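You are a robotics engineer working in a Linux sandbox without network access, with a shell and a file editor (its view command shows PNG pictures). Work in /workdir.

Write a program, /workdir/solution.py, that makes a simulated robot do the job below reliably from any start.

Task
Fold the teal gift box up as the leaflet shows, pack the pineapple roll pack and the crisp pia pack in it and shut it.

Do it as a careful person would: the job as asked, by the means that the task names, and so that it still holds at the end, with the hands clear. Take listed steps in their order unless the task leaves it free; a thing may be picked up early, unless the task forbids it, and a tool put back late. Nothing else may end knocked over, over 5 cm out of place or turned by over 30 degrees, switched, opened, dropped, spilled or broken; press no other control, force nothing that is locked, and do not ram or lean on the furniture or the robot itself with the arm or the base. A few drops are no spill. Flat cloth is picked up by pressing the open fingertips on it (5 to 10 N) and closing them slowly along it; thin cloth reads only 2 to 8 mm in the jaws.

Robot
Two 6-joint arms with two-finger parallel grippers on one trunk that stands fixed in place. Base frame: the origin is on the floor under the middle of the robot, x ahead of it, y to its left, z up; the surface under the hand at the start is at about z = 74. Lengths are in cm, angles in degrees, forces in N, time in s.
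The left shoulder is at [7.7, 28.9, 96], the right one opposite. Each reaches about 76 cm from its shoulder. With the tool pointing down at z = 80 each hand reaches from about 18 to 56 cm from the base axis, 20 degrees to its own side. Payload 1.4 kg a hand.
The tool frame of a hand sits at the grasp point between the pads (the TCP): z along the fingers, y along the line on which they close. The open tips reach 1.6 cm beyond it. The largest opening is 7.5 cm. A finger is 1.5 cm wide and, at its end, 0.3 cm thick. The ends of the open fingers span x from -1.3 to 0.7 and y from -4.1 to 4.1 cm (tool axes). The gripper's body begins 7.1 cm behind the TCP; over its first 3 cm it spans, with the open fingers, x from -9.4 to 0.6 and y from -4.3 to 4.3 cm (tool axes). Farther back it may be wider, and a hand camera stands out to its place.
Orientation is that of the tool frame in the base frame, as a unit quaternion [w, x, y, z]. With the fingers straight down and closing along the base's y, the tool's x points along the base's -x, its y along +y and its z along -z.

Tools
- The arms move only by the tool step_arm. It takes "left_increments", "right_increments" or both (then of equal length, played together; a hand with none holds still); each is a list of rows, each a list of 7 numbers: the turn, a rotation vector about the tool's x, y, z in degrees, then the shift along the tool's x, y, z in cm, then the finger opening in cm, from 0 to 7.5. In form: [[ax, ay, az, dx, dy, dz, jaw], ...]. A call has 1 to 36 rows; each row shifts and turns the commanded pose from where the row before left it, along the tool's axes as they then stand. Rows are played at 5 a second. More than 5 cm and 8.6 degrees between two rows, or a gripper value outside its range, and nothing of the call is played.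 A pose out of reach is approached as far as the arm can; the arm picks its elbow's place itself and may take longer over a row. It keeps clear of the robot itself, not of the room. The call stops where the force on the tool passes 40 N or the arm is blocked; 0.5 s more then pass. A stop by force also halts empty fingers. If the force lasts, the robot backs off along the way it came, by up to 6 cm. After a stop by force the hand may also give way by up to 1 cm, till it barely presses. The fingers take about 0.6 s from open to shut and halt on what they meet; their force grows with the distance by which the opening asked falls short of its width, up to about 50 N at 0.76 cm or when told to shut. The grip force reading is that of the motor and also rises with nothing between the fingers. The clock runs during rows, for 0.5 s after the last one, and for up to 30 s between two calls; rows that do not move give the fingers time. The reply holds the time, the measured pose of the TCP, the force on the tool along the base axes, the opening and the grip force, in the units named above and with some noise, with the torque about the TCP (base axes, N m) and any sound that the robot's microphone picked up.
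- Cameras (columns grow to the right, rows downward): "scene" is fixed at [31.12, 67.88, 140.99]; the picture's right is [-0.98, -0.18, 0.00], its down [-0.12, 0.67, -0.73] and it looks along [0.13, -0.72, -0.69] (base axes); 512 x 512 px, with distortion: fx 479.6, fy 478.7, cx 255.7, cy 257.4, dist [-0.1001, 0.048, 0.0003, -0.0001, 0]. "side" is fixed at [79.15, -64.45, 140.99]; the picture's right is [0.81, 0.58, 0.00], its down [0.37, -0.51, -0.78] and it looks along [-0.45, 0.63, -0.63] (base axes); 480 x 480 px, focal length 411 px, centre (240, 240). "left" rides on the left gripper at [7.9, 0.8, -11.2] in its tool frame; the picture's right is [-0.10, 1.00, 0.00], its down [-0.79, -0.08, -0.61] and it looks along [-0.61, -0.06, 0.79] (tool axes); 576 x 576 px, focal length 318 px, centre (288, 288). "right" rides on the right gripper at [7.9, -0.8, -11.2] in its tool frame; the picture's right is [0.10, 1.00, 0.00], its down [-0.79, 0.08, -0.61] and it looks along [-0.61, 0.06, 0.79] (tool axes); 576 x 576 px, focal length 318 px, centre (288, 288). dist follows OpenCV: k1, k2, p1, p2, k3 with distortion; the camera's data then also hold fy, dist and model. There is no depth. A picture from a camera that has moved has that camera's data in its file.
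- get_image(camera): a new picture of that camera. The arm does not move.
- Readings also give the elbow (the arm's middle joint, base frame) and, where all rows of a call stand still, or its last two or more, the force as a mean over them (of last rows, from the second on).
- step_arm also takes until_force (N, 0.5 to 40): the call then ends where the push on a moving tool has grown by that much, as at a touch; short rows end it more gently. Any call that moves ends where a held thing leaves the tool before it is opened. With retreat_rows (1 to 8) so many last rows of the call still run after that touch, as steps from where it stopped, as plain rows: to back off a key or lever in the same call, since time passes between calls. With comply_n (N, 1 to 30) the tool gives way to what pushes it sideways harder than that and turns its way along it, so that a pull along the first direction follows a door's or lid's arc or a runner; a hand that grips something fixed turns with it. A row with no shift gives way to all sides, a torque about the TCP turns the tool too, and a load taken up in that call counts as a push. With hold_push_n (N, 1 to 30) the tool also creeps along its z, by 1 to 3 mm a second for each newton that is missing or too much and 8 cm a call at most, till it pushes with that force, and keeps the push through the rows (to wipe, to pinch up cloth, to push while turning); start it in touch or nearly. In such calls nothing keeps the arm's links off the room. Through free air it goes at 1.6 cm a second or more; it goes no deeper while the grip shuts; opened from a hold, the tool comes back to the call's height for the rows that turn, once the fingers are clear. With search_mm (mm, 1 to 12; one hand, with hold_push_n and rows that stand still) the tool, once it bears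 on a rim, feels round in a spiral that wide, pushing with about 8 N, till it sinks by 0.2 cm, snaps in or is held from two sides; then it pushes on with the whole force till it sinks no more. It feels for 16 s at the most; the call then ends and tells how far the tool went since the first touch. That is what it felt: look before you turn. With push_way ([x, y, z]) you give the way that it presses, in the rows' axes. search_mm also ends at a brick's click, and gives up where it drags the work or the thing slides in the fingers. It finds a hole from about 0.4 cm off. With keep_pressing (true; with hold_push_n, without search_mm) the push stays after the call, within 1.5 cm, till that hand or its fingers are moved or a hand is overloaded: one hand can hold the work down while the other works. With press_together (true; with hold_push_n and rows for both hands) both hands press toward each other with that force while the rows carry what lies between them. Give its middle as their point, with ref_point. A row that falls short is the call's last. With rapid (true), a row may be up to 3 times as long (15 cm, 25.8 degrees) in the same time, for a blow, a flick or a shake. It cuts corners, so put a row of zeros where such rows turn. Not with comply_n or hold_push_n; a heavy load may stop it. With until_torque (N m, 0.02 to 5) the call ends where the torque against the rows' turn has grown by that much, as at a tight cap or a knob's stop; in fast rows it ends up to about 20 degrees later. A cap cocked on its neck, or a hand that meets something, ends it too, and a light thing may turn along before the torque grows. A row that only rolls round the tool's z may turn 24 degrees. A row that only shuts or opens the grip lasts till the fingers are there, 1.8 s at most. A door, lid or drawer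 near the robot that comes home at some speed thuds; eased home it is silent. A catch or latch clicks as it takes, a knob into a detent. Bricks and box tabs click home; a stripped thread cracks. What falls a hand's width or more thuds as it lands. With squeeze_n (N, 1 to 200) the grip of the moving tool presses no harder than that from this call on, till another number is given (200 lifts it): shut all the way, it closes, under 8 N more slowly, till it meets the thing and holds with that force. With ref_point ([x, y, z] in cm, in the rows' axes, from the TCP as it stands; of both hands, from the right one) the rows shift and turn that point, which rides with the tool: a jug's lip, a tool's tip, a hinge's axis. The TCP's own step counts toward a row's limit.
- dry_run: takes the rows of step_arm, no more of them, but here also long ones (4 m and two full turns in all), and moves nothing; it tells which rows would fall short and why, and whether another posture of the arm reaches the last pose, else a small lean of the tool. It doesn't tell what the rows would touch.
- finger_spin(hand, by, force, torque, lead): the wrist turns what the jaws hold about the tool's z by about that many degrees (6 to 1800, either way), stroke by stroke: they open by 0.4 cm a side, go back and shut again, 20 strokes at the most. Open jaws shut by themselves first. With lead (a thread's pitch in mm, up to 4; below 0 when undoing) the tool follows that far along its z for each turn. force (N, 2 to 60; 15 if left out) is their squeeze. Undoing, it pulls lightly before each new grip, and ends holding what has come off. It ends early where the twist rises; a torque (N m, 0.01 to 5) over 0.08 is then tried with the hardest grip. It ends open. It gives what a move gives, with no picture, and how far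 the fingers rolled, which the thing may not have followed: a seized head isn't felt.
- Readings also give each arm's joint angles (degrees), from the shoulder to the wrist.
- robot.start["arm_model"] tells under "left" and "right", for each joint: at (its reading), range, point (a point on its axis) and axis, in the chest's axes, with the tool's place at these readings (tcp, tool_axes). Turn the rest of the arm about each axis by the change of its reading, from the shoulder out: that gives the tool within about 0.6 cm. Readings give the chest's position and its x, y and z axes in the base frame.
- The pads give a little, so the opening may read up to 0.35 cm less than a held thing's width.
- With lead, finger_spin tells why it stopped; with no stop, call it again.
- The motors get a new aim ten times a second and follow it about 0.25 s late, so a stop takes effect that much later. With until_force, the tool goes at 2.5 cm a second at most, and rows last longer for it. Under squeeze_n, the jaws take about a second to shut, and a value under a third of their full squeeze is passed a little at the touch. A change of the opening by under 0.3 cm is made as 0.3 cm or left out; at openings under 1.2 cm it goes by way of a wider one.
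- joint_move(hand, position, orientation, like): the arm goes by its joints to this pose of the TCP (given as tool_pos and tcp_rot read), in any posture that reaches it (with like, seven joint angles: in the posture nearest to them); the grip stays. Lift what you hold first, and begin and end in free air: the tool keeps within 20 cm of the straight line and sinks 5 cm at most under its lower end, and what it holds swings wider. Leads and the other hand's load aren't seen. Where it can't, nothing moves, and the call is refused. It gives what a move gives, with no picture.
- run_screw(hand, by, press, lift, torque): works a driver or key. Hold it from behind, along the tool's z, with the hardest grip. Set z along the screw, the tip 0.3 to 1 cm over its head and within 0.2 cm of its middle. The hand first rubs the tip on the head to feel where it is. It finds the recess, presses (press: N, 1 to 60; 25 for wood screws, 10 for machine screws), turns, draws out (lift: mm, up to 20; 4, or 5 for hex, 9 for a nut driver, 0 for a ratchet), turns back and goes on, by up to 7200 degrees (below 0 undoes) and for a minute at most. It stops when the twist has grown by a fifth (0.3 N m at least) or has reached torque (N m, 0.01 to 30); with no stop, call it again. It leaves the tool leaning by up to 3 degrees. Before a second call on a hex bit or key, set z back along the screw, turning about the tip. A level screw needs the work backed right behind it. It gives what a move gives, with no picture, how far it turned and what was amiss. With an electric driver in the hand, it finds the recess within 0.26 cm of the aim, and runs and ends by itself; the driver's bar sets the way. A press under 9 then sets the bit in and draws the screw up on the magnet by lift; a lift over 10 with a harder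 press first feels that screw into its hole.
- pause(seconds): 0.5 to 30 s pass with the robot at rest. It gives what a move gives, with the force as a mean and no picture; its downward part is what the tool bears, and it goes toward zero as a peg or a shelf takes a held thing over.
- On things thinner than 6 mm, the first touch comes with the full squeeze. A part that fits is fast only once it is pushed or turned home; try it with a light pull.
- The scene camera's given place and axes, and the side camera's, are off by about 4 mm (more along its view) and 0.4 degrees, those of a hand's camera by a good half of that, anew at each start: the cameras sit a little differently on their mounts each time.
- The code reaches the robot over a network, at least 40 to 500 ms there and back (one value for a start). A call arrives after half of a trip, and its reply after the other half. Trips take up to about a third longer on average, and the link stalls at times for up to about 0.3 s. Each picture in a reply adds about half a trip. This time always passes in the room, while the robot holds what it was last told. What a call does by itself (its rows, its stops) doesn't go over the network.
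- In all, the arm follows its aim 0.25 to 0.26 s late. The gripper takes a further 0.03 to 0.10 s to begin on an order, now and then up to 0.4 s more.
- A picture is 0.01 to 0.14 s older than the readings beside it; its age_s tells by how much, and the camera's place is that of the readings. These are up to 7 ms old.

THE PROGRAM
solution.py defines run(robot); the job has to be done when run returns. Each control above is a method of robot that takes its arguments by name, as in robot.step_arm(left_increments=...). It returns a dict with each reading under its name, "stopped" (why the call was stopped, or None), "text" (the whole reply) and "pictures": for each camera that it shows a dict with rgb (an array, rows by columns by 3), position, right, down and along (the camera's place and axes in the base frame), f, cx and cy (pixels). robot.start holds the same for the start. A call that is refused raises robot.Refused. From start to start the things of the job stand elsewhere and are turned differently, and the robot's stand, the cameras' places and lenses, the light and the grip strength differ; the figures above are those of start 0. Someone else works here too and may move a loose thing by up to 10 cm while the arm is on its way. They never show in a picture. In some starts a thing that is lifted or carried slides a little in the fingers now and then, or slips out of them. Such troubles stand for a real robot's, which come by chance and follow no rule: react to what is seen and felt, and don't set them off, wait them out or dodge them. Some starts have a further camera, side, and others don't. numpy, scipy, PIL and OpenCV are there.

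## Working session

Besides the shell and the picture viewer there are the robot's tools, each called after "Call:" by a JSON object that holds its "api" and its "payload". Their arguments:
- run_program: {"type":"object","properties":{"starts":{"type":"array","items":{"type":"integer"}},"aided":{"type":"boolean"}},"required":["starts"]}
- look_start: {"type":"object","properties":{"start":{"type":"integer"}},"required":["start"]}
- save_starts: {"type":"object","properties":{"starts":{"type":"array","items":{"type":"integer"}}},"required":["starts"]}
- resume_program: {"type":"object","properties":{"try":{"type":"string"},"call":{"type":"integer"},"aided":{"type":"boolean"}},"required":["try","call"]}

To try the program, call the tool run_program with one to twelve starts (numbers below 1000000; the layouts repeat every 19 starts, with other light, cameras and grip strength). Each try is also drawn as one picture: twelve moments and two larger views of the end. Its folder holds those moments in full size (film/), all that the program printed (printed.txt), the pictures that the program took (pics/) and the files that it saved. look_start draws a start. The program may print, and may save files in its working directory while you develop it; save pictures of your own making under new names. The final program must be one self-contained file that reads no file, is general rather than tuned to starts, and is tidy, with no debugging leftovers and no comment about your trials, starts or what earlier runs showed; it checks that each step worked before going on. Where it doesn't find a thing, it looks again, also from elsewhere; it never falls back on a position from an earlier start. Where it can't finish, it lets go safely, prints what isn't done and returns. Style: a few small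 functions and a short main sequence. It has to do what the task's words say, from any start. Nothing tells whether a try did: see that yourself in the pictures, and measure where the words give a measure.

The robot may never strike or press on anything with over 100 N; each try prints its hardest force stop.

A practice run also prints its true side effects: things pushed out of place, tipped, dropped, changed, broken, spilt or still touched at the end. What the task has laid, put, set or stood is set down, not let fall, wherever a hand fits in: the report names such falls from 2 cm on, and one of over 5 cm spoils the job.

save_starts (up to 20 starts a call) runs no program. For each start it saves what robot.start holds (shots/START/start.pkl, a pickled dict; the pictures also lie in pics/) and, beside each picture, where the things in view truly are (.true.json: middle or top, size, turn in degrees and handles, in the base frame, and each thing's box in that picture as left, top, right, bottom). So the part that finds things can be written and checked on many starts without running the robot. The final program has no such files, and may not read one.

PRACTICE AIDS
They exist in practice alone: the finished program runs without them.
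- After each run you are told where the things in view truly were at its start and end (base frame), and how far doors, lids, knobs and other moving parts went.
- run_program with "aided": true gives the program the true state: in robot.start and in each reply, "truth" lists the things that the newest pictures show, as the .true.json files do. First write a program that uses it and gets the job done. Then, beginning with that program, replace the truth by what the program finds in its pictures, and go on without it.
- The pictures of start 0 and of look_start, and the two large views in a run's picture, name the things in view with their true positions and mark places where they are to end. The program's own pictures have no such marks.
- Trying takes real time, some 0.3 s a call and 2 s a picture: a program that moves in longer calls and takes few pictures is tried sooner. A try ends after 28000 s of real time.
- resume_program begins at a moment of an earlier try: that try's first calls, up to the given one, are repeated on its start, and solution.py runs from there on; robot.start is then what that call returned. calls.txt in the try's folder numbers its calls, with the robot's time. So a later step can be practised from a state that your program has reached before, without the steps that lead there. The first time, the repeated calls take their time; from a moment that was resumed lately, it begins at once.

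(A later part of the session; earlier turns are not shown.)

```bash
cd /workdir && cat dev/model.py dev/sight.py
```

```text
from core import *

CARD = .3


def mirrored(half):
    return half + [(x, -y) for x, y in half[::-1]]


def blank_panels():
    """Each panel of the flat blank: its parent, its crease (a point and an axis) and its outline."""
    ear = [(6.15, 8), (6.15, 13.4), (10, 13.4), (11.55, 10.7), (11.65, 8)]
    panels = {
        'base': (None, (0, 0), EX, mirrored([(-5.85, 8.25), (5.85, 8.25)])),
        'front': ('base', (-5.85, 0), EY, mirrored([(-10.85, .3), (-11.3, .9), (-11.85, 1), (-11.85, 8), (-5.85, 8)])),
        'back': ('base', (5.85, 0), -EY, mirrored([(5.85, 8), (11.95, 8)])),
        'lid': ('back', (11.95, 0), -EY, mirrored([(11.95, 7.2), (23.4, 7.2)])),
        'tuck': ('lid', (23.4, 0), -EY, mirrored([(23.4, 6.7), (26.8, 6.7), (27.9, 6.4), (28.55, 5.6), (28.8, 4.7)]))}
    for side, sign in ('left', 1), ('right', -1):
        for name, parent, outline in (
                ('front ear', 'front', [(-x, y) for x, y in ear[::-1]]),
                ('back ear', 'back', ear),
                ('wing', 'lid', [(12, 7.2), (12.6, 8.8), (13.5, 10), (15, 11.3), (16.8, 12.35), (20.6, 12.35), (22.7, 7.2)]),
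                ('outer', 'base', [(-5.85, 8.25), (-5.85, 14.35), (5.85, 14.35), (5.85, 8.25)]),
                ('top', f'{side} outer', [(-5.6, 14.35), (-5.6, 15.1), (5.6, 15.1), (5.6, 14.35)]),
                ('inner', f'{side} top', [(-5.4, 15.1), (-5.25, 20.9), (5.25, 20.9), (5.4, 15.1)])):
            outline = [(x, sign * y) for x, y in outline][::sign]
            panels[f'{side} {name}'] = (parent, outline[0], sign * EX, outline)
    return panels


PANELS = blank_panels()


def panel_pose(name, folds):
    """Where a panel of the flat blank goes in the box's frame when the creases stand at these angles."""
    parent, point, axis, _ = PANELS[name]
    if parent is None:
        return np.eye(4)
    pivot, rotation = np.array([*point, CARD / 2]), turn(axis, folds.get(name, 0))
    return panel_pose(parent, folds) @ frame(rotation, pivot - rotation @ pivot)
from model import *
from scipy.ndimage import map_coordinates
from scipy.spatial import cKDTree

FOLDS = list(PANELS)[1:]
FINGER = np.array([(.55, 4.49, -1), (.55, 4.03, 1.55), (.55, 3.76, 1.6), (-.3, 3.74, 1.6), (-2, 3.74, -.3)])
PACK_CORNERS = np.mgrid[-5:6:10, -2.6:3:5.2, 0:2:1.8].reshape(3, -1).T
SHRINK = 3


def twist(numbers):
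    return frame(turn(numbers[3:6], 1), numbers[:3])


def place(x, y, yaw):
    return frame(turn(EZ, yaw), (x, y, TABLE))


def along_outline(corners, spacing):
    """Evenly spaced points of a line through the corners, and the way that it runs at each."""
    points, ways = [], []
    for a, b in zip(corners, corners[1:]):
        count = int(np.linalg.norm(b - a) / spacing) + 1
        points += [a + (b - a) * (i + .5) / count for i in range(count)]
        ways += count * [(b - a) / np.linalg.norm(b - a)]
    return np.array(points), np.array(ways)


RIMS = [along_outline(np.array([(x, y, CARD / 2) for x, y in outline + outline[:1]]), .7) for *_, outline in PANELS.values()]
RIM, RIM_WAY = map(np.vstack, zip(*RIMS))
RIM_PANEL = np.repeat(np.arange(len(RIMS)), [len(points) for points, _ in RIMS])


def box_rims(box, folds):
    """The points along all panels' rims, with the rims' ways and the panels' normals there."""
    poses = np.array([box @ panel_pose(name, folds) for name in PANELS])[RIM_PANEL]
    points, ways = (np.einsum('nij,nj->ni', poses[:, :3, :3], vectors) for vectors in (RIM, RIM_WAY))
    return points + poses[:, :3, 3], ways, poses[:, :3, 2]


def sample(image, pixels):
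    return map_coordinates(image, [pixels[..., 1], pixels[..., 0]], order=1, output=float)


def square_to(ways):
    return ways[:, ::-1] * [1, -1] / (np.linalg.norm(ways, axis=1, keepdims=True) + 1e-9)


class View:
    """A picture with its camera."""

    def __init__(self, camera, picture):
        self.camera, self.lens = camera, picture
        axes = np.array([picture['right'], picture['down'], picture['along']]).T
        self.given = self.pose = frame(Rotation.from_matrix(axes).as_matrix(), picture['position'])
        self.red, self.green, self.blue = cv2.GaussianBlur(picture['rgb'].astype(np.float32), (0, 0), .7).transpose(2, 0, 1) + 8

    def project(self, points, pose=None):
        """Pixels and depths of points."""
        pose, lens = self.pose if pose is None else pose, self.lens
        local = (points - pose[:3, 3]) @ pose[:3, :3]
        rays = local[..., :2] / np.maximum(local[..., 2:], .5)
        if 'dist' in lens:
            radius = np.minimum((rays ** 2).sum(-1, keepdims=True), 1)
            rays = rays * (1 + lens['dist'][0] * radius + lens['dist'][1] * radius ** 2)
        return rays * (lens['f'], lens.get('fy', lens['f'])) + (lens['cx'] - .5, lens['cy'] - .5), local[..., 2]

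    def sort_pixels(self, arms):
        """Tell card (1) from what lies beside it (-1); the robot hides both (0)."""
        teal = (self.green > 1.43 * self.red) & (self.blue < 1.3 * self.green)
        teal = cv2.morphologyEx(teal.astype(np.uint8), cv2.MORPH_OPEN, np.ones((3, 3)))
        self.clear = (np.maximum(self.red, self.green) > 78).astype(np.uint8)
        for pixel, depth in zip(*self.project(arms)):
            if depth > 7:
                cv2.circle(self.clear, pixel.astype(int), int(5.5 * self.lens['f'] / depth), 0, -1)
        self.evidence = np.where(teal, 1, -1. * self.clear).astype(np.float32)
        self.coarse = cv2.resize(self.evidence, None, fx=1 / SHRINK, fy=1 / SHRINK, interpolation=cv2.INTER_AREA)
        self.trace_edges(teal)

    def trace_edges(self, teal):
        """Where the card ends against something other than the robot, finer than a pixel."""
        contours = [line[:, 0] for line in cv2.findContours(teal, cv2.RETR_LIST, cv2.CHAIN_APPROX_NONE)[0] if len(line) > 30]
        points = np.vstack(contours + [np.zeros((1, 2))])
        normals = square_to(np.vstack([np.roll(line, 3, 0) - np.roll(line, -3, 0) for line in contours] + [np.zeros((1, 2))]))
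        across = points[:, None] + normals[:, None] * np.arange(-3, 7.1, .5)[:, None]
        red, green = sample(self.red, across) + 1e-6, sample(self.green, across)
        tint = green - red * (green[:, 14:].sum(1) / red[:, 14:].sum(1))[:, None]
        share = np.clip(tint[:, 1:14] / np.maximum(tint[:, :2].mean(1, keepdims=True), 1), 0, 1)
        keep = (sample(self.clear, across[:, 17]) > .5) & (tint[:, :2].mean(1) > .25 * green[:, :2].mean(1))
        self.edges = np.c_[points + normals * (share.sum(1, keepdims=True) / 2 - 2.75), normals][keep]

    def faces(self, rims, pose=None):
        """Pixels and depths of the rims of those faces of the card that are turned to the camera."""
        points, _, normals = rims
        eye = (self.pose if pose is None else pose)[:3, 3]
        side = np.sign(((eye - points) * normals).sum(1, keepdims=True))
        return *self.project(points + side * normals * CARD / 2, pose), side

    def paint(self, pixels, shrink=1):
        mask = np.zeros((self.coarse if shrink > 1 else self.evidence).shape, np.uint8)
        corners = (((pixels + .5) / shrink - .5) * 8).astype(np.int32)
        for number in range(len(PANELS)):
            cv2.fillPoly(mask, [corners[RIM_PANEL == number]], 1, shift=3)
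        return mask

    def covered(self, rims):
        """The evidence that a box of this shape covers, in square cm."""
        pixels, depths, _ = self.faces(rims)
        return self.coarse[self.paint(pixels, SHRINK) > 0] * (SHRINK * np.abs(depths).mean() / self.lens['f']) ** 2

    def silhouette(self, rims):
        """The rim points that lie on the box's outline in the picture: numbers, pixels, outward normals and depths."""
        pixels, depths, side = self.faces(rims)
        normals = side * square_to(self.faces((rims[0] + .01 * rims[1], *rims[1:]))[0] - pixels)
        mask, size = self.paint(pixels), np.array(self.evidence.shape[::-1])
        covered = sample(mask, pixels[:, None] + normals[:, None] * np.array([-3, -1.5, 2.5, 5, 8])[:, None]) > .5
        shown = (covered == [1, 1, 0, 0, 0]).all(1) & (depths > 5) & ((pixels > 8) & (pixels < size - 8)).all(1)
        return np.flatnonzero(shown), pixels[shown], normals[shown], depths[shown]

    def match(self, rims, reach):
        """Pair points of the box's outline with the nearest edges that run alike."""
        numbers, pixels, normals, depths = self.silhouette(rims)
        scale = np.array([1, 1, 1.5 * reach, 1.5 * reach])
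        distances, nearest = cKDTree(self.edges * scale).query(np.c_[pixels, normals] * scale)
        near = distances < reach
        return numbers[near], self.edges[nearest[near], :2], normals[near], np.hypot(1, .12 * self.lens['f'] / depths[near])


def finger_mount(views, mount):
    """Correct a hand camera's place on the gripper by where it sees the open fingers."""
    light = np.log(np.percentile([view.green for view in views], 70, axis=0))
    points, ways = along_outline(FINGER, .15)
    points, ways = np.r_[points, points * (1, -1, 1)], np.r_[ways, ways * (-1, 1, -1)]
    normals = square_to(views[0].project(points + .01 * ways, mount)[0] - views[0].project(points, mount)[0])
    grid = np.mgrid[-5:6, -5:6, -5:6].reshape(3, -1).T
    for step in .12, .03:
        pixels = views[0].project(points - step * grid[:, None], mount)[0]
        contrast = np.minimum(sample(light, pixels - 1.5 * normals) - sample(light, pixels + 1.5 * normals), .7)
        mount = frame(origin=step * grid[contrast.sum(1).argmax()]) @ mount
    return mount


class Box:
    """What is known of the box's place and creases and of the cameras' errors: a mean and its covariance."""
    ARM_ERROR = [1, .5, .6, 4, 2, 2.5, 1.8, .5, .4] + 3 * [.13] + 3 * [.22]
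    STAND_ERROR = 3 * [.5] + 3 * [.45] + 3 * [0] + 3 * [.04] + 3 * [.03]

    def __init__(self, robot, hands):
        self.robot, self.hands = robot, {hand.side: hand for hand in hands}
        self.cameras = list(robot.start['pictures'])
        self.mounts = {side: np.linalg.inv(hand.reading) @ View(side, robot.start['pictures'][side]).given for side, hand in self.hands.items()}
        self.given_mounts = dict(self.mounts)
        self.names = ['x', 'y', 'yaw', *FOLDS, *[(camera, i) for camera in self.cameras for i in range(15)]]
        self.prior = np.hstack([np.zeros(3 + len(FOLDS))] + [self.ARM_ERROR if camera in self.hands else self.STAND_ERROR for camera in self.cameras])
        self.state, self.covariance = np.zeros(len(self.names)), np.diag(self.prior ** 2)
        self.views = []

    def __getitem__(self, name):
        return self.state[self.names.index(name)]

    def spread(self, name):
        i = self.names.index(name)
        return np.sqrt(self.covariance[i, i])

    def doubt(self, name, spread, expected=None):
        """Forget what was seen of a number, which is now thought to be about as expected."""
        i = self.names.index(name)
        self.covariance[i] = self.covariance[:, i] = 0
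        self.covariance[i, i] = spread ** 2
        self.state[i] = self.state[i] if expected is None else expected

    @property
    def pose(self):
        return place(*self.state[:3])

    @property
    def folds(self):
        return dict(zip(FOLDS, self.state[3:]))

    def rims(self, state):
        return box_rims(place(*state[:3]), dict(zip(FOLDS, state[3:])))

    def camera_pose(self, view, state):
        error, slop = np.split(state[self.names.index((view.camera, 0)):][:15], [9])
        if view.camera in self.hands:
            return self.hands[view.camera].true_pose(view.joints, error) @ self.mounts[view.camera] @ twist(slop)
        return view.given @ twist(error) @ twist(slop)

    def view(self, camera, picture=None):
        view = View(camera, picture or self.robot.get_image(camera=camera)['pictures'][camera])
        if camera in self.hands:
            hand = self.hands[camera]
            view.joints = hand.invert(view.given @ np.linalg.inv(self.given_mounts[camera]), hand.joints)[0]
        for i in range(9, 15):
            self.doubt((camera, i), self.prior[self.names.index((camera, i))], 0)
        view.pose = self.camera_pose(view, self.state)
        view.sort_pixels(np.vstack([hand.links() for side, hand in self.hands.items() if side != camera]))
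        return view

    def search(self, views, reach, sweep):
        """Try places and turns of the box all about, and take the one that covers the most card."""
        inner = box_rims(np.eye(4), self.folds)[0]
        inner = np.vstack([.7 * inner[RIM_PANEL == i] + .3 * inner[RIM_PANEL == i].mean(0) for i in range(len(PANELS))])[::5]
        for step, reach, sweep in (2.5, reach, sweep), (.8, 3, 12):
            shifts = np.mgrid[-reach:reach + .1:step, -reach:reach + .1:step, 0:1].reshape(3, -1).T
            turns, scores = np.arange(-sweep, sweep + 1, 4 * step), []
            for yaw in turns:
                points = apply(place(*self.state[:3] + (0, 0, yaw)), inner) + shifts[:, None]
                scores.append(sum(sample(view.coarse, view.project(points)[0] / SHRINK).sum(1) for view in views))
            best_turn, best_shift = np.unravel_index(np.argmax(scores), np.shape(scores))
            self.state[:3] += (*shifts[best_shift, :2], turns[best_turn])

    def scan(self, views):
        """A rough fit by area, one doubtful number after the other."""
        spreads = np.sqrt(np.diag(self.covariance))
        doubtful = [i for i in np.argsort(-spreads) if i < 3 + len(FOLDS) and spreads[i] > (.5 if i < 2 else 2 if i == 2 else 5)]

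        def merit(state):
            rims = self.rims(state)
            return sum(view.covered(rims).sum() for view in views) - (((state - self.state)[doubtful] / spreads[doubtful]) ** 2).sum() / 2

        state = self.state.copy()
        for steps in np.linspace(-3, 3, 9), np.linspace(-1.2, 1.2, 7), np.linspace(-.4, .4, 5):
            for i in doubtful:
                state = max(state + np.outer(steps * spreads[i], np.eye(len(state))[i]), key=merit)
        return state

    def offsets(self, views, matches, state):
        """How far each matched point of the outline lies outside its edge, in units of the edge's noise."""
        rims = self.rims(state)
        return np.hstack([((view.faces([part[numbers] for part in rims], self.camera_pose(view, state))[0] - edges) * normals).sum(1) / noise
                          for view, (numbers, edges, normals, noise) in zip(views, matches)])

    def fit(self, views, reaches=(16, 10, 6, 4, 3)):
        """Weigh the pictures' edges against what was known before."""
        live = np.flatnonzero(np.diag(self.covariance) > 0)
        known, state = np.linalg.inv(self.covariance[np.ix_(live, live)]), self.scan(views)
        for reach in reaches:
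            rims = self.rims(state)
            for view in views:
                view.pose = self.camera_pose(view, state)
            matches = [view.match(rims, reach) for view in views]
            offsets = self.offsets(views, matches, state)
            slope = np.array([self.offsets(views, matches, state + .01 * unit) - offsets for unit in np.eye(len(state))[live]]).T / .01
            change = np.zeros(len(live))
            for _ in range(6):
                weighted = slope.T * .25 / (1 + ((offsets + slope @ change) / (reach / 5)) ** 2)
                information = weighted @ slope + known
                change = -np.linalg.solve(information, weighted @ offsets + known @ (state - self.state)[live])
            state[live] += change
        self.state, self.covariance[np.ix_(live, live)] = state, np.linalg.inv(information)

    def fits(self):
        """Whether the box covers card, and little else, in the last pictures."""
        evidence = np.hstack([view.covered(self.rims(self.state)) for view in self.views])
        return evidence.sum() > max(.7 * np.abs(evidence).sum(), 60)

    def photograph(self, cameras=None):
        self.views = [self.view(camera) for camera in cameras or self.cameras]

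    def look(self, expected=None, loose=1., creep=2., reaches=(16, 10, 6, 4, 3), cameras=None):
        """Measure the box anew. It may have slid, its creases may have crept, and some should now be as expected."""
        self.photograph(cameras)
        for name in self.names[:3 + len(FOLDS)]:
            if name in FOLDS:
                self.doubt(name, 15 if name in (expected or {}) else creep, (expected or {}).get(name))
            elif loose:
                self.doubt(name, loose * (4 if name == 'yaw' else 1.2), (expected or {}).get(name))
        before = self.state.copy(), self.covariance.copy()
        self.fit(self.views, reaches)
        if not self.fits():
            self.state, self.covariance = before
            for view in self.views:
                view.pose = self.camera_pose(view, self.state)
            self.search(self.views, 12.5, 40)
            for name, spread in ('x', 1.2), ('y', 1.2), ('yaw', 4):
                self.doubt(name, spread)
            self.fit(self.views, reaches)

    def calibrate_hands(self, final=False):
        """Hand what is known of the arms' errors over to them."""
        for side, hand in self.hands.items():
            hand.error = np.array([self[side, i] for i in range(9)])
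            hand.goal = hand.true_pose(hand.aim)
            for i in range(9 * final):
                self.doubt((side, i), 0)


def pack_evidence(view, colour):
    """Where a picture shows a pack of this colour (1) and where something else (-1)."""
    red, green, blue = view.red, view.green, view.blue
    shown = (green > 1.65 * blue) & (red > .9 * green) if colour == 'yellow' else (red > 1.8 * green) & (blue > .85 * green)
    shown = cv2.medianBlur(shown.astype(np.uint8), 3)
    evidence = -np.abs(view.evidence)
    for contour in cv2.findContours(shown, cv2.RETR_EXTERNAL, cv2.CHAIN_APPROX_SIMPLE)[0]:
        cv2.fillConvexPoly(evidence, cv2.convexHull(contour), 1)
    return evidence


def pack_cover(views, evidences, pose):
    """The evidence that a pack at this pose covers, in square cm; near views count for more."""
    covered = []
    for view, evidence in zip(views, evidences):
        pixels, depths = view.project(apply(pose, PACK_CORNERS))
        mask = cv2.fillConvexPoly(np.zeros(evidence.shape, np.uint8), cv2.convexHull((8 * pixels).astype(np.int32)), 1, shift=3)
        covered.append(evidence[mask > 0] * (depths.min() > 3) * 25 * depths.mean() / view.lens['f'] ** 2)
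    return np.hstack(covered)


def fit_pack(views, colour, pose, freedom=(0, 1, 5), least=.6):
    """Shift and turn a pack's pose until it fits the pictures; None if they do not show it there."""
    evidences = [pack_evidence(view, colour) for view in views]
    for step in 2, 1, .6, .3, .15, .07:
        for unit in np.diag([.5, .5, .5, 5, 5, 12])[list(freedom)]:
            trials = [pose @ twist(count * step * unit) for count in (0, -1, 1, -2, 2, -3, 3)]
            pose = max(trials, key=lambda trial: pack_cover(views, evidences, trial).sum())
    covered = pack_cover(views, evidences, pose)
    return pose if covered.sum() > max(least * np.abs(covered).sum(), 6) else None


def find_pack(views, colour):
    """The pose of a pack that lies somewhere on the table, or None."""
    grid = np.mgrid[14:72:1., -62:63:1., TABLE + 1:TABLE + 2].transpose(1, 2, 3, 0)[:, :, 0]
    votes = sum(sample(np.maximum(pack_evidence(view, colour), -.5), view.project(grid)[0]) for view in views)
    x, y, _ = grid.reshape(-1, 3)[cv2.GaussianBlur(votes, (0, 0), 2).argmax()]
    return fit_pack(views, colour, place(x, y, 0), least=.45)
```

```bash
cd /workdir && cat dev/steps.py dev/h.py dev/geo.py
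```

```text
from model import *
UP=lambda h: frame(origin=(0,0,h))
def rest_pose(H): return frame(attitude(-H.sign*20,10),(30,H.sign*30,TABLE+21))
def withdraw(H):
    H.move(UP(max(TABLE+16-H.goal[2,3],0))@H.goal, rest_pose(H), step=4, slack=6)
def shift_blank(b,goal):
    def peg(H,box,y,z): return hand_at(apply(box,(12.3+.4*(y-9),H.sign*y,z)),attitude(-H.sign*90,30,H.sign*40))
    play({H:H.plan(peg(H,b.box,11,7),peg(H,b.box,11,1.2),jaw=0) for H in b.hands})
    play({H:H.plan(peg(H,b.box,11,.1),step=.5,push=-3*EZ) for H in b.hands})
    print([b.err(H) for H in b.hands])
    d,a=gap(b.box,goal); n=int(max(d/1.,a/3))+2
    play({H:H.plan(peg(H,b.box,8.7,.1),*[peg(H,blend(b.box,goal,s),8.7,.1) for s in np.arange(1,n+1)/n],push=-3*EZ) for H in b.hands})
    print([b.err(H) for H in b.hands])
    for H in b.hands: H.settle(.3,2)
    print([b.err(H) for H in b.hands])
    play({H:H.plan(peg(H,goal,10.5,.3),peg(H,goal,10.5,7)) for H in b.hands})
def pry(b,H,edge,out,heading,pitch=15,top=38,F=22):
    out=np.array([*out,0.]); s=np.sign(turn(EZ,heading)@EY@out); foot=np.array([*edge,.3])+out*(.7-OPEN)
    def at(z,lift,width=OPEN): return b.box@hand_at(foot+z*EZ,attitude(heading,pitch,s*lift),-s*width/2)
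    H.move(at(6,-1.5),at(1.2,-1.5),jaw=OPEN,squeeze_n=200); H.settle()
    H.move(at(.1,-1.5),at(0,-1.5),push=[-3*EZ,-F*EZ],step=.5); e=b.err(H)
    H.move(at(0,1.5,6.8),push=-F*EZ,jaw=0,swing=.5,squeeze_n=4); w=H.width
    H.move(at(0,top,6.7),push=-F*EZ,swing=3,squeeze_n=8); b.state('pry err %s w %.2f %.2f'%(e,w,H.width))
    H.move(at(.2,top,6.6),at(2,top),at(8,top/2),jaw=OPEN,squeeze_n=200)
def hold(b,H,point,rotation,force=20,jaw=OPEN,tilt=(0,0)):
    at=lambda z:b.box@hand_at((*point,z),rotation)
    H.move(at(7),at(1.3),jaw=jaw); H.move(at(.4),at(.2),push=[-3*EZ,(*tilt,-force)],step=.5)
def release(H,up=7): H.move(UP(.3)@H.goal,UP(up)@H.goal)
def crease(length,angle): return .022*length*min(angle,.37*angle+8.2)
def sweep(b,H,hinge,out,width,length,rotation,end,r=None,pre=11):
    """hinge on the table"""
    r=r or width-1.2; out=np.array([*out,0.]); o=np.array([*hinge,.15]); Rb=b.box[:3,:3]
    def along(a): return np.cos(np.radians(a))*out+np.sin(np.radians(a))*EZ
    def at(a,r): return b.box@hand_at(o+r*along(a)-.55*along(a+90),rotation)
    low=lambda r,z:b.box@hand_at(o+r*out+(z-.15)*EZ,rotation)
    H.move(low(width+1.2,7),low(width+1.2,1.2),jaw=0); H.move(low(width+1,.3),step=.5); H.settle()
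    H.move(low(r,.3),step=.5); b.state('under %s'%b.err(H))
    A=np.linspace(15,end,15)
    H.move(*[at(a,r) for a in A],push=[Rb@along(a+90)*crease(length,a)/r for a in A]); b.state('swept %s'%b.err(H))
    H.settle(); b.state('settled %s'%b.err(H))
    return at
def lid_frame(wall,lid):
    """lid frame in box frame: origin at lid hinge, x along the lid"""
    return frame(turn(EY,-wall),(5.85,0,.15))@frame(turn(EY,-lid),(6.1,0,0))
def back_at(b,w,d,y,pitch=0,lean=55,off=.55): return b.box@hand_at(apply(lid_frame(w,0),(d,y,-off)),attitude(0,pitch,-lean))
def back_force(b,w,d,side=0): return b.box[:3,:3]@(turn(EY,-w)@EZ*(crease(16,w)+9*np.cos(np.radians(w)))/(6.1+d)-side*EY)
def back_wall1(b):
    L,R=b.hands
    def at(w,y,d=3.8,off=.25,lid=0): return b.box@hand_at(apply(lid_frame(w,lid),(d,y,-off)),attitude(0,max(10-w/5,0),-55))
    hold(b,R,(-2.2,-4),attitude(75,30),15,jaw=6.5); b.see('held')
    L.move(UP(7)@at(0,13.2,4.3,-.15),UP(1)@at(0,13.2,4.3,-.15),jaw=0); L.move(at(0,13,4.3,-.25),step=.5); L.settle()
    L.move(at(0,11,4.3,-.25),at(0,9.8,4.3,-1),at(0,8.5,4,-.7),at(0,7.2,3.8,-.3),push=-2*EY,step=.5); b.state('under %s'%b.err(L))
    for W in ([8,15,22],[32,42,55],[68,80,92]):
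        L.move(*[at(w,6.8,lid=w/7) for w in W],push=[back_force(b,w,3.8,2) for w in W],step=1); b.state('%s %s'%(W[-1],b.err(L)))
    L.settle(.6,1); b.state('settled %s %s'%(b.err(L),L.trim))
    L.move(at(75,6.8),at(55,7),at(38,7.3),at(36,10,3.8,1),at(36,14,3.8,1)); b.see('back')
    release(R)
def bulldoze(b,H,goal):
    at=lambda box,x,z:box@hand_at((x,0,z),attitude(0,25))
    H.move(at(b.box,3,7),at(b.box,4.5,1.5),jaw=OPEN); H.move(at(b.box,4.8,.4),step=.5,push=-2*EZ)
    H.move(at(b.box,6,.4),at(goal,6,.4),step=1,push=[(1,0,-2),(2,0,-2)]); H.settle(.4,1); b.see('pushed %s'%b.err(H))
    H.move(at(goal,6,1),at(goal,6,2),at(goal,4,8),step=1); b.see()
def back_wall2(b):
    L,R=b.hands; at=lambda *a:back_at(b,*a)
    hold(b,R,(-4.2,-4.6),attitude(-42,2,54),12,jaw=0,tilt=(2,2)); b.see('held %s'%b.where(R))
    L.move(at(38,3,14,5,55,3),at(38,2.5,4.8,5,55,3))
    for way in ([(48,2.5,3),(60,2.5,0),(72,2.3,0),(85,2,0),(100,1.3,0)],[(115,.3,0),(130,-.5,0),(143,-.7,0)]):
        L.move(*[at(w,d,4.8,p,52) for w,d,p in way],push=[back_force(b,w,d) for w,d,p in way]); b.state('%s %s'%(way[-1][0],b.err(L)))
    L.settle(.2); b.state('settled %s %s'%(b.err(L),L.trim)); b.snap('side')
    L.move(*[at(w,0,4.8,0,52) for w in (125,105,85,70)],at(65,1,4.8,0,52,2.5),at(65,2,14,0,52,2.5)); b.see('done')
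    R.move(UP(.3)@R.goal,UP(6)@R.goal); b.see('free',snap=True)
def front_wall(b,end=143,y=-2):
    L,R=b.hands; Rb=b.box[:3,:3]
    along=lambda a:turn(EY,a)@-EX
    def pose(p,lean,pitch=25): return b.box@hand_at(p,attitude(90,pitch,-lean),1.2)
    def at(a,r,off=.1): return pose((-5.85,y,.15)+r*along(a)-off*along(a+90),np.interp(a,(30,90,140),(19,32,46)),np.interp(a,(60,120),(25,40)))
    def rep(t): b.look('right'); b.state('%s %s %s'%(t,b.where(R,1.2),R.force))
    R.move(pose((-13,y,7),17),pose((-13,y,1.5),17),jaw=2.4)
    hold(b,L,(2.8,1.3),attitude(-75,42),13,jaw=0)
    R.move(pose((-12.8,y,.4),17),step=.5); R.settle(.3,1); rep('down')
    for A in ([3,10,20,30],[40,50,60,70],[80,90,100,110],np.linspace(120,end,4)):
        R.move(*[at(a,4.8) for a in A],step=1,push=[Rb@(along(a+90)*crease(16,a)/np.interp(a,(50,90),(6,4.8))-along(a)*np.interp(a,(50,90),(1.5,0))) for a in A]); rep(A[-1])
    R.settle(.2); b.see('settled %s'%b.err(R),snap=True)
    R.move(*[at(a,4.8) for a in (125,105,90,75)],at(68,5.5,.5),UP(6)@at(68,5.5,.5)); b.see('done',snap=True)
def ear_grip(wall,H,u=3.5,v=3.2,slant=58):
    """tool pose on the flat blank"""
    up,out=(EX if wall=='back' else -EX),H.sign*EY; c,s=np.cos(np.radians(slant)),np.sin(np.radians(slant))
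    z,x=-c*up-s*out,c*out-s*up
    return hand_at((5.85+u)*up+(8+v)*out+.15*EZ,np.c_[x,np.cross(z,x),z])
def twist_wall(b,H,wall,start,end=157,squeeze=30,bend=12,first=None,leave=85,dwell=20,**grip):
    box=b.box; n=f'{H.side} {wall} ear'; G=ear_grip(wall,H,**grip); first=first or start; start=max(start,27)
    def at(w,back=0,sink=0):
        e=np.interp(w,(first,90,157),(bend,0,-22))
        return UP(-sink)@box@panel_pose(n,{wall:w,n:e})@frame(origin=(0,H.sign*back,0))@G
    def near(back): return hand_at(apply(box@panel_pose(n,{wall:start})@frame(origin=(0,H.sign*back,0))@G,TIP),at(first)[:3,:3])
    H.move(UP(4)@at(75,6),UP(2)@near(3.5),jaw=2.6); H.move(near(3.5),step=1); H.settle(.2,2); H.move(near(0),step=1); H.settle(.3,1)
    H.grip(0,squeeze); b.see('pinched %.2f'%H.width)
    H.move(*[at(w,0,.2) for w in np.linspace(first,end,14)],push=-3*EZ,slack=1); H.settle(.2,1)
    b.robot.pause(seconds=dwell); b.see('settled %s %s'%(b.err(H),np.round(gap(H.true_pose(),H.goal),1)))
    bend=0; H.move(*[at(w,0,.2) for w in np.linspace(end,leave,8)[1:]],push=-EZ,slack=1)
    H.move(at(leave),jaw=2.6,rest=3); H.move(at(leave,4),UP(5)@at(leave,6)); b.see('free')
def carry(b,H,wall,goal,slant=53):
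    c,s=np.cos(np.radians(slant)),np.sin(np.radians(slant)); out=H.sign*EY; z,x=-c*EX-s*out,c*out-s*EX
    at=lambda box,y,off=0,w=wall:box@panel_pose('lid',{'back':w})@hand_at((17.2,H.sign*y,.15+off),np.c_[x,np.cross(z,x),z])
    H.move(at(b.box,14,1),jaw=6,slack=3); H.move(at(b.box,5.5,1),at(b.box,5.5),step=1.5,slack=3); H.settle(.3,1); b.see('around')
    H.grip(0,40); b.see('pinched %.2f'%H.width,snap=True)
    H.move(at(goal,5.5,0,88),step=1); H.settle(.2,2); b.see('carried')
    H.grip(5); H.move(at(goal,14,0,85),slack=3); b.see('free')
def lid_grip(H,box,wall,y=5.5,off=0,slant=63):
    c,s=np.cos(np.radians(slant)),np.sin(np.radians(slant)); out=H.sign*EY; z,x=-c*EX-s*out,c*out-s*EX
    return box@panel_pose('lid',{'back':wall})@hand_at((17.2,H.sign*y,.15+off),np.c_[x,np.cross(z,x),z])
def hold_lid(b,H,wall,force=5,to=88):
    at=lambda *a:lid_grip(H,b.box,*a); wall=max(wall,74)
    H.move(at(wall,14,.5),jaw=6,slack=3,squeeze_n=200); H.move(at(wall,5.5,.3),at(wall),step=1.5,slack=3); H.settle(.3,1)
    H.grip(0,50); H.move(UP(-.1)@at(to),push=-force*EZ,step=.5); H.settle(.4,1); b.see('held %.2f %s'%(H.width,b.err(H)))
def free_lid(b,H):
    H.move(H.goal,rest=2); H.grip(5); H.move(frame(origin=8.5*H.sign*b.box[:3,1])@H.goal,slack=3)
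EAR_WAY={'back':[(8.8,13.1,2.6,90,57,0),(5.6,13.1,2.6,90,57,0),(3.3,12.2,2.6,85,55,5),(2.1,10.4,2.7,75,52,5),(1.9,8.2,2.7,65,50,5),(2.3,6.3,2.5,55,50,5),(3.4,5,2.2,45,50,5)],
 'front':[(-9,12.8,1.3,90,48,22),(-5.6,12.8,1.3,90,48,22),(-3.8,12.1,1.8,90,48,18),(-2.6,10.5,2.6,90,50,10),(-2.3,8.3,2.9,90,50,3),(-2.8,6.3,2.7,90,50,0),(-3.9,4.9,2.3,90,50,0)]}
def fold_ear(b,H,wall):
    s=H.sign; way=EAR_WAY[wall]; d=1 if wall=='back' else -1
    def at(x,y,z,heading,pitch,lean): return b.box@hand_at((x,s*y,z),attitude(-s*heading,pitch,s*lean))
    H.move(at(way[0][0],17,7,*way[0][3:]),at(*way[0]),jaw=0,squeeze_n=200); H.settle(.3,1)
    E=np.radians([0,10,35,60,90,120,150]); P=[crease(5.5,np.degrees(e))/4.3*np.array([-d*np.cos(e),-s*np.sin(e),0]) for e in E]
    H.move(*[at(*w) for w in way[:5]],push=P[:5],step=1); b.see('ear 90 %s'%b.err(H))
    H.move(*[at(*w) for w in way[5:]],push=P[5:],step=1); H.settle(.2,2); b.see('over %s'%b.err(H))
    H.move(*[at(*w) for w in way[5:2:-1]],at(d*1.5,12,9,80,45,0),step=1); b.see('out')
def nudge_front(b,H):
    s=H.sign; at=lambda x,z:b.box@hand_at((x,s*5,z),attitude(-s*90,35,s*12))
    H.move(at(-10.5,10),at(-10,4),jaw=0); H.move(at(-6.6,4),step=1,push=EX); H.settle(.3,1); b.see('nudged %s'%b.err(H))
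    H.move(at(-8.5,4.2),at(-9,10),step=.8); b.see()
def side_wall(b,H,G):
    s=H.sign
    def at(y,z,lean,jaw):
        deep=np.interp(z,(1.5,4.6),(1,0))*(y<9)
        return b.box@hand_at((-2.1+.8*deep,s*y,z),attitude(0,np.interp(y,(14,19.5),(36-5*deep,20)),-s*lean),-s*jaw/2)
    def go(way,**k): H.move(*[at(*w[:4]) for w in way],jaw=[w[3] for w in way],push=[(0,-s*w[4],w[5]) for w in way],**k)
    H.move(at(22.3,7,45,0),at(22.3,.9,45,0),jaw=0,squeeze_n=200); H.settle(.2,2)
    H.move(at(21.3,.55,45,0),at(19.6,.55,45,0),at(19,1.2,45,0),step=.7)
    go([(18.6,3,45,0,.3,.5),(17.8,5.2,45,0,.5,.6),(16.2,7.6,42,3,.7,.5),(13.8,9.3,38,6,.8,.2),(11.3,10.3,36,6,.9,0),(8.6,10.6,35,6.5,1,-.4),(6.3,10.3,33,6.5,1,-.7),(4.5,9.5,32,6.5,.8,-1.1)],step=1); b.see('90 %s'%b.err(H))
    G.move(UP(-.1)@lid_grip(G,b.box,90),push=-5*EZ,step=.5); G.settle(.3,1); b.see('square %s'%b.err(G))
    go([(3.6,8.2,28,6.5,.5,-1.6),(3.3,6.7,24,6.2,0,-2.2),(3.7,4.6,13,5.2,0,-2),(5,2.6,4,3.8,0,-1.5),(5.7,1.6,0,3,0,-1)],step=.7); H.settle(.3,1); b.see('250 %s'%b.err(H))
    H.heard=''
    for squeeze in (28,38,50):
        H.move(at(7.8,1.5,0,0),jaw=0,squeeze_n=squeeze,rest=5); w=H.width
        H.move(at(7.9,1.4,-14,0),push=-8*EZ,swing=2.5,rest=3); b.see('squeezed %.2f %.2f'%(w,H.width))
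        if H.heard.count('click')>1: break
    H.move(at(7.9,1.5,0,0),jaw=2.5,rest=2); H.move(UP(8)@H.goal); b.see('free')
def pack(b,H,name,level,squeeze=4):
    s=H.sign; b.see(cam=H.side); t=next(t for t in b.truth if name in t['name']); h=(t['yaw']-s*10+90)%180-90+s*10
    at=lambda z:frame(turn(EZ,h),(*t['centre'][:2],TABLE))@hand_at((-1.4,0,z),attitude(0,31))
    H.move(at(9),at(3.5),jaw=OPEN,squeeze_n=200); H.settle(.2,2); H.move(at(.45),step=1.5); H.settle(.3,1)
    H.grip(0,squeeze,7); w=H.width; f=b.last[H.side+'_gripper_force']; b.snap(H.side)
    put=lambda x,y,z:b.box@hand_at((x-1.4,s*y,z),attitude(0,31))
    H.move(at(3),at(11),put(-3,16,11),put(-3,0,10),put(.2,0,8),step=2.5); H.settle(.2,2); b.see('above %.2f %.2f %s %s'%(w,H.width,f,H.force))
    H.move(put(.2,0,level+1.5),step=1.5); H.move(put(.4,0,level+.4),step=.5,push=-EZ); b.see('down %s'%b.err(H))
    H.grip(6.4); H.move(put(.4,0,7),put(-3,0,11),put(-3,16,13)); withdraw(H); b.look('side'); print([(t['centre'],t['yaw'],t['tilt']) for t in b.truth if 'pack' in t['name']])
def tuck_grip(H,box,k=0,lid=1,r=1.5,off=0,slant=50):
    c,s=np.cos(np.radians(slant)),np.sin(np.radians(slant)); out=H.sign*EY; z,x=-c*EX-s*out,c*out-s*EX
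    return box@panel_pose('tuck',{'back':89,'lid':lid,'tuck':k})@hand_at((23.4+r,H.sign*4.3,.15+off),np.c_[x,np.cross(z,x),z])
def hold_tuck(b,H):
    at=lambda **k:tuck_grip(H,b.box,**k)
    H.move(frame(origin=(-6,H.sign*13,0))@at(r=2),frame(origin=7*H.sign*b.box[:3,1])@at(r=2),jaw=5,squeeze_n=200,slack=2); H.move(at(),step=1.5); H.settle(.3,1)
    H.grip(0,50); H.move(UP(-.1)@at(),push=-4*EZ); b.see('held %.2f %s'%(H.width,b.err(H)))
def free_tuck(b,H):
    H.move(H.goal,rest=2); H.grip(4); H.move(frame(origin=7*H.sign*b.box[:3,1]+2*EZ)@H.goal,frame(origin=(-6,H.sign*14,2))@H.goal,rest_pose(H),slack=3)
WING_WAY=[(8.6,11.1,90,0),(5.6,11.1,90,0),(3.7,10.6,85,5),(2.6,9.3,75,5),(2.4,7.4,65,5),(2.7,5.6,55,5),(3.3,4.7,50,5),(4.15,4.1,45,5)]
def fold_wing(b,H,dwell=15):
    s=H.sign; way=WING_WAY
    def at(x,y,heading,lean): return b.box@hand_at((x,s*y,11.8),attitude(-s*heading,57,s*lean))
    H.move(at(3,17,90,0),at(8.6,15.5,90,0),at(*way[0]),jaw=0,squeeze_n=200); H.settle(.3,1)
    E=np.radians([0,10,35,60,90,120,138,155]); P=[crease(10.7,np.degrees(e))/4*np.array([-np.cos(e),-s*np.sin(e),0]) for e in E]
    H.move(*[at(*w) for w in way[:5]],push=P[:5],step=1); H.settle(.3,1); b.see('wing 90 %s'%b.err(H))
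    H.move(*[at(*w) for w in way[5:]],push=P[5:],step=1); H.settle(.2,2); b.robot.pause(seconds=dwell); b.see('over %s'%b.err(H))
    H.move(*[at(*w) for w in way[6:3:-1]],at(-.5,8,70,5),at(-1,15,80,0),step=1); b.see('out')
def tuck_point(lid,k,y,r=3.2,off=.4): return apply(panel_pose('tuck',{'back':89.5,'lid':lid,'tuck':k}),(23.4+r,y,.15-off))
def tuck_force(lid,k):
    p=tuck_point(lid,k,0); J=np.degrees(np.array([tuck_point(lid+1,k,0)-p,tuck_point(lid,k+1,0)-p]))
    return np.linalg.pinv(J)@(crease(14.4,max(lid,0))-4*np.sin(np.radians(lid+9)),crease(13.4,k))
def bend_tuck(b,G,H):
    s=H.sign; rot=attitude(-s*72,54,s*17); box=b.box; r=3.3
    at=lambda lid,k,off=.2,jaw=2.7:box@hand_at(tuck_point(lid,k,s*2.4,r,off),rot,s*jaw/2)
    normal=lambda a:box[:3,:3]@turn(EY,-a)@-EX
    force=lambda lid,k:crease(13.4,k+15)/r*normal(lid+k)
    _=lambda lid,off=.4,y=2.5:box@hand_at(apply(panel_pose('lid',{'back':90,'lid':lid}),(17.5,-s*y,.15-off)),attitude(s*89,56,s*np.interp(lid,(10,60),(16,10))))
    H.move(frame(origin=(-3,s*17,3))@at(0,85),slack=3)
    G.move(*[frame(origin=(-1.2*k/85,0,-.1))@tuck_grip(G,box,k,-2) for k in np.linspace(10,84,8)],push=-3*EZ,slack=2); G.settle(.3,1); b.see('bent %s'%b.err(G)); box=b.box
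    H.move(frame(origin=(0,s*7,3))@at(-1,84,.2,4.5),at(-1,84,2.2,4.5),jaw=4.5,squeeze_n=200); H.settle(.2,2)
    H.move(at(-1,86,.2,4.5),step=.7); H.move(at(-1,90,.2,4.5),at(-1,94,.2),jaw=[4.5,2.7],push=force(0,90),step=.5); b.see('touch %s'%b.err(H))
    G.move(G.goal,jaw=1.2,rest=3)
    G.move(UP(.4)@G.goal@frame(origin=(0,0,-5)),frame(origin=-s*8*box[:3,1]+3*EZ)@G.goal@frame(origin=(0,0,-5)),slack=7); b.see('let go %s'%b.err(H)); box=b.box
def close_lid(b,G,H):
    s=H.sign; rot=attitude(-s*76,56,s*19); r=3.5
    at=lambda lid,k,off=.2,jaw=2.7:b.box@hand_at(tuck_point(lid,k,s*.3,r,off),rot,s*jaw/2)
    normal=lambda a:b.box[:3,:3]@turn(EY,-a)@-EX
    force=lambda lid,k:crease(10,k)/r*normal(lid+k)
    back=lambda lid,off=.4,y=.3:b.box@hand_at(apply(panel_pose('lid',{'back':90.5,'lid':lid}),(19,-s*y,.15-off)),attitude(s*89,58,s*np.interp(lid,(10,60),(14,11))))
    press=lambda lid:(crease(25,lid)+2)/7*normal(lid)
    way=[(0,96),(3,104)]; H.move(*[at(*w) for w in way],push=[force(*w) for w in way],step=.8); H.settle(.2,1)
    G.move(UP(3)@back(7,0,17),back(0,1.8,11),back(0,1.6),jaw=0,slack=6); G.settle(.2,1); b.see('behind %s %s'%(b.err(H),b.err(G)))
    G.move(back(5),step=.5,push=press(5))
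    for way in [(9,107),(14,108)],[(20,109),(26,110)],[(32,111),(38,112)],[(43,113),(48,114)],[(52,114),(56,114)],[(60,114),(64,113)]:
        play({H:sum((H.plan(at(*w),push=force(*w),step=9,rest=1) for w in way),[]),G:sum((G.plan(back(w[0]),push=press(w[0]),step=9,rest=1) for w in way),[])})
        G.settle(.3,1); H.settle(.3,1); b.see('%s %s %s'%(way[-1],b.err(H),b.err(G)))
    G.move(back(72),push=press(72),step=.5); G.settle(.3,1); b.see('72 %s'%b.err(G),snap=True)
    H.move(at(64,112,1.2),at(64,112,2.5),UP(7)@at(64,112,2.5),step=.7); b.see('released'); withdraw(H)
    G.move(back(80),back(90),push=[-6*EZ,-9*EZ],step=.5); G.settle(.2,2); b.robot.pause(seconds=10); b.see('pressed %s'%b.err(G),snap=True)
    G.move(back(90,1),back(90,8)); withdraw(G); b.see('end',snap=True); b.robot.pause(seconds=20); b.see('later')
import sys,glob,copy,pickle,os; sys.path.insert(0,'/workdir/dev')
from core import *
np.set_printoptions(precision=2,suppress=True,linewidth=200)
CAL0={'left':[-0.95,-0.21,1.9,-7.2,-2.07,-0.49,-2.21,-0.16,0.4],'right':[-0.45,-0.13,0.87,1.48,-0.58,2.97,0.82,-0.31,-0.23]}
SHORT={'front wall':'F','back wall':'B','left front ear':'LFe','right front ear':'RFe','left back ear':'LBe','right back ear':'RBe','left outer wall':'LO','left wall top':'LT','left inner wall':'LI','right outer wall':'RO','right wall top':'RT','right inner wall':'RI','lid':'lid','left lid wing':'LW','right lid wing':'RW','tuck flap':'tk'}
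KEYS=('sent','aim','goal','drag','trim','push','jaw','error')
class Spy:
    def __init__(s,robot,dev): s._r=robot; s._d=dev; s.start=robot.start; s.Refused=robot.Refused
    def __getattr__(s,n):
        f=getattr(s._r,n)
        def g(**k):
            r=f(**k); s._d.after(n,k,r); return r
        return g
class Dev:
    quiet=()
    def __init__(s,robot,start=0,parent=None):
        s.robot=Spy(robot,s); m=pickle.load(open(f'/workdir/shots/{start}/start.pkl','rb'))['arm_model']
        s.L,s.R=(Hand(s.robot,h,m[h]) for h in('left','right')); s.hands=[s.L,s.R]; s.states={}; s.n=0; s.npic=0; s.truth=robot.start.get('truth'); s.ang={}
        s.out=open('log.txt','a'); s.clock=robot.start['clock']; s.box=None
        for H in s.hands: H.error=np.array(CAL0[H.side]); H.rebase()
        if parent:
            st=pickle.load(open(glob.glob(f'/workdir/runs/{parent}*/state.pkl')[0],'rb')); k=min(st,key=lambda k:abs(k-s.clock)); print('resume',k,s.clock)
            for H in s.hands: H.__dict__.update(copy.deepcopy(st[k][H.side]))
            s.box=st[k]['box']; s.ang=dict(st[k].get('ang',{})); s.n=st[k]['n']; s.states={a:v for a,v in st.items() if a<=k}
        else: s.upd()
    def after(s,n,k,r):
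        s.n+=1
        if r.get('truth') is not None: s.truth=r['truth']
        if n=='step_arm':
            s.last=r
            for H in s.hands: H.read(r)
            s.clock=r['clock']; s.states[s.clock]={H.side:copy.deepcopy({k:getattr(H,k) for k in KEYS}) for H in s.hands}; s.states[s.clock].update(box=s.box,n=s.n,ang=dict(s.ang))
            pickle.dump(s.states,open('state.pkl','wb'))
            snd=[l for l in r['text'].split('\n') if 'sound' in l or 'click' in l or 'heard' in l]
            if snd: print(s.n,snd)
            print(s.n,r['clock'],[(r[h+'_contact_force'],r[h+'_width'],s.where(H).round(1).tolist(),np.round(gap(H.sent,H.reading),1).tolist()) for h,H in zip(('left','right'),s.hands)],[h[0] for h in k if 'incr' in h],file=s.out,flush=True)
    def upd(s):
        for t in s.truth or []:
            if t['name']=='teal gift box': s.box=frame(turn(EZ,t['yaw']+90),[*t['centre'][:2],74]); return
        for t in s.truth or []:
            if t['name'][14:] in('back wall','front wall'):
                d=1 if 'back' in t['name'] else -1; Rb=turn(EZ,np.degrees(np.arctan2(d*t['axis'][0],-d*t['axis'][1]))); s.box=frame(Rb,np.array([*t['pivot'][:2],74])-d*5.85*Rb[:,0]); return
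    def look(s,cam): return s.robot.get_image(camera=cam)['pictures'][cam]
    def see(s,tag='',cam='side',snap=False):
        p=s.look(cam); s.upd(); s.state(tag)
        if snap: s.keep(p,cam)
    def state(s,tag=''):
        a={}; bx=s.box is not None and (s.box[:2,3].round(1).tolist(),round(np.degrees(np.arctan2(s.box[1,0],s.box[0,0]))))
        for t in s.truth or []:
            n=t['name'][14:]
            if n in SHORT: a[SHORT[n]]=t['now']
            if t['name']=='teal gift box': bx=(t['centre'],t['yaw']+90,t['tilt'])
        s.ang.update(a); print(f"#{s.n} {tag} {bx} "+' '.join(f'{k}={a[k]:.0f}' for k in SHORT.values() if k in a and abs(a[k])>1.5 and k not in s.quiet))
    def keep(s,p,c):
        s.npic+=1; pickle.dump((p,s.box,{H.side:(H.true_pose(),H.reading,H.jaw) for H in s.hands},s.truth),open(f'snap{s.npic:02d}_{c}.pkl','wb'))
    def snap(s,*cams):
        for c in cams or ('scene','side'): s.keep(s.look(c),c)
    def where(s,H,aside=0): return apply(np.linalg.inv(s.box),H.tip(aside))
    def err(s,H): return H.tip()-apply(H.goal,TIP)
"""offline checks: hand cloud, clearances, drawings, fake robot"""
import sys,pickle; sys.path.insert(0,'/workdir/dev')
from model import *
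np.set_printoptions(precision=1,suppress=True,linewidth=200)
def boxpts(lo,hi,d=.6):
    g=np.stack(np.meshgrid(*[np.linspace(a,b,max(2,int((b-a)/d)+1)) for a,b in zip(lo,hi)]),-1).reshape(-1,3); return g[((g==lo)|(g==hi)).any(1)]
def cloud(jaw,sign=1):
    C={}; F=[]
    for z in np.arange(1.6,-7.2,-.3):
        lo=np.interp(z,[-5.3,-3.3,-2,-.3,1.6],[-9.4,-6,-4,-2,-.3]); t=np.interp(z,[-7,1.6],[1.9,.3])
        for x in np.linspace(lo,.55,int((.55-lo)/.4)+2):
            for y in (0,t): F+=[(x,jaw/2+y,z),(x,-jaw/2-y,z)]
    F=np.array(F); C['tip']=F[F[:,2]>0]; C['finger']=F[F[:,2]<=0]
    C['body']=boxpts((-10,-4.3,-10.2),(.6,4.3,-7.1))
    C['motor']=np.array([(-4.7+3.3*np.cos(a),3.3*np.sin(a),z) for a in np.arange(0,6.28,.25) for z in np.arange(-24,-10,.7)])
    c=np.array([7.9,.8*sign,-11.2]); C['cam']=np.r_[c+np.array([.8,0,-1])+boxpts((-1.3,)*3,(1.3,)*3),np.linspace((-1.5,0,-15),c+(.8,0,-1),20)]
    return C
def dist_panel(name,folds,P):
    Q=apply(np.linalg.inv(panel_pose(name,folds)),P); poly=np.array(PANELS[name][3],np.float32)
    a=poly[None]; b=np.roll(poly,-1,0)[None]; q=Q[:,None,:2]; t=np.clip(((q-a)*(b-a)).sum(2)/((b-a)**2).sum(2),0,1); d=np.linalg.norm(a+t[...,None]*(b-a)-q,axis=2).min(1)
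    cr=((a[...,1]>q[...,1])!=(b[...,1]>q[...,1]))&(q[...,0]<(b-a)[...,0]*(q-a)[...,1]/((b-a)[...,1]+1e-9)+a[...,0]); d[cr.sum(1)%2==1]=0
    return np.hypot(d,Q[:,2]-.15)-.15
def clear(T,jaw,sign,folds,lim=1.):
    """T: hand in box frame"""
    out=[]
    for part,P in cloud(jaw,sign).items():
        P=apply(T,P)
        if P[:,2].min()<lim and part not in('tip','finger'): out.append(f'{part}/table {P[:,2].min():.1f}')
        for n in PANELS:
            if part in('tip','finger') and np.allclose(panel_pose(n,folds),np.eye(4)): continue
            d=dist_panel(n,folds,P).min()
            if d<lim: out.append(f'{part}/{n} {d:.1f}')
    return ', '.join(out)
def between(Ta,ja,Tb,jb):
    from scipy.spatial import cKDTree
    return cKDTree(apply(Ta,np.vstack(list(cloud(ja,1).values())))).query(apply(Tb,np.vstack(list(cloud(jb,-1).values()))))[0].min()
ST=pickle.load(open('/workdir/shots/0/start.pkl','rb'))
ARM={s:Arm(ST,k) for s,k in((1,'left'),(-1,'right'))}
def reach(T,sign,push=(0,0,0)):
    """T in world"""
    A=ARM[sign]; q,m=A.invert(T,A.joints); q,m=A.invert(T,q); A.aim=q; A.push=np.array(push,float); O=A.order(); q2,m2=A.invert(O,q)
    cam=apply(O,(7.9,.8*sign,-11.2)); j5=A.chain(q2)[2][3]; marg=np.minimum(q2-A.low,A.high-q2)
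    s=f'J{marg.argmin()+1} {marg.min():.0f}'+(f' MISS {max(m,m2):.1f}' if max(m,m2)>.2 else '')+(f' CAM {cam[0]:.1f}' if cam[0]<19.3 and cam[2]<88.5 else '')+(f' WRIST {j5[0]:.1f}' if j5[0]<19.5 and j5[1]*sign<33 else '')
    return s+(' gap %.1f'%gap(O,T)[0] if np.any(push) else '')
def draw(scenes,S=300,k=7.5):
    rows=[]
    for folds,hands in scenes:
        ims=[]
        for u,v,o in((EX,EZ,(0,10)),(-EY,EZ,(0,10)),(EX,EY,(0,0))):
            im=np.full((S,S,3),255,np.uint8); px=lambda P:np.c_[S/2+k*(P@u-o[0]),S/2-k*(P@v-o[1])].astype(np.int32)
            for T,jaw,sign in hands:
                for x,y in px(apply(T,np.vstack(list(cloud(jaw,sign).values())))): cv2.circle(im,(int(x),int(y)),1,(255,170,120) if sign>0 else (130,130,255),-1)
            for n,(_,_,_,poly) in PANELS.items(): cv2.polylines(im,[px(apply(panel_pose(n,folds),np.c_[poly,[.15]*len(poly)]))],True,(0,110,0),1,cv2.LINE_AA)
            ims.append(im)
        rows.append(np.vstack(ims))
    cv2.imwrite('/tmp/a.png',np.hstack(rows))
def tube(a,b,r,d=.9):
    a,b=np.array(a,float),np.array(b,float); n=np.linalg.norm(b-a); z=(b-a)/n; x=np.cross(z,EX if abs(z[0])<.9 else EY); x/=np.linalg.norm(x); y=np.cross(z,x)
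    A=np.arange(0,6.28,d/r); ring=np.outer(np.cos(A),x)+np.outer(np.sin(A),y)
    return np.vstack([a+t*z+r*ring for t in np.linspace(0,n,int(n/d)+2)]+[e+k*r*ring for e in (a,b) for k in (.3,.65)])
def links(A,q):
    T,ax,pv=A.chain(q); c=pv[5]+ax[5]*((pv[4]-pv[5])@ax[5]); o=pv[4]-c; o/=np.linalg.norm(o)
    return {'housing':tube(c+3*o,c+9.7*o,3.6),'wrist':tube(pv[3]-4*ax[3],pv[3]+4*ax[3],3.7),'forearm':tube(pv[3],pv[2]+5*EZ,3.7,1.5)}
def clear_all(box,T,jaw,sign,folds,lim=1.,skip=('tip',)):
    """T in world"""
    A=ARM[sign]; q=A.invert(T,A.invert(T,A.joints)[0])[0]; inv=np.linalg.inv(box); out=[]
    C={k:apply(inv@T,P) for k,P in cloud(jaw,sign).items()}; C.update({k:apply(inv,P) for k,P in links(A,q).items()})
    for part,P in C.items():
        if part in skip: continue
        if P[:,2].min()<lim and part not in('tip','finger'): out.append(f'{part}/table {P[:,2].min():.1f}')
        for n in PANELS:
            if part in('tip','finger') and np.allclose(panel_pose(n,folds),np.eye(4)): continue
            d=dist_panel(n,folds,P).min()
            if d<lim: out.append(f'{part}/{n} {d:.1f}')
    return ', '.join(out+[reach(T,sign)])
TRAY={'back':89,'lid':1,'front':88,'left wing':14,'right wing':3,**{f'{s} {p}':a for s in('left','right') for p,a in(('front ear',90),('back ear',90),('outer',90),('top',82),('inner',97))}}
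```

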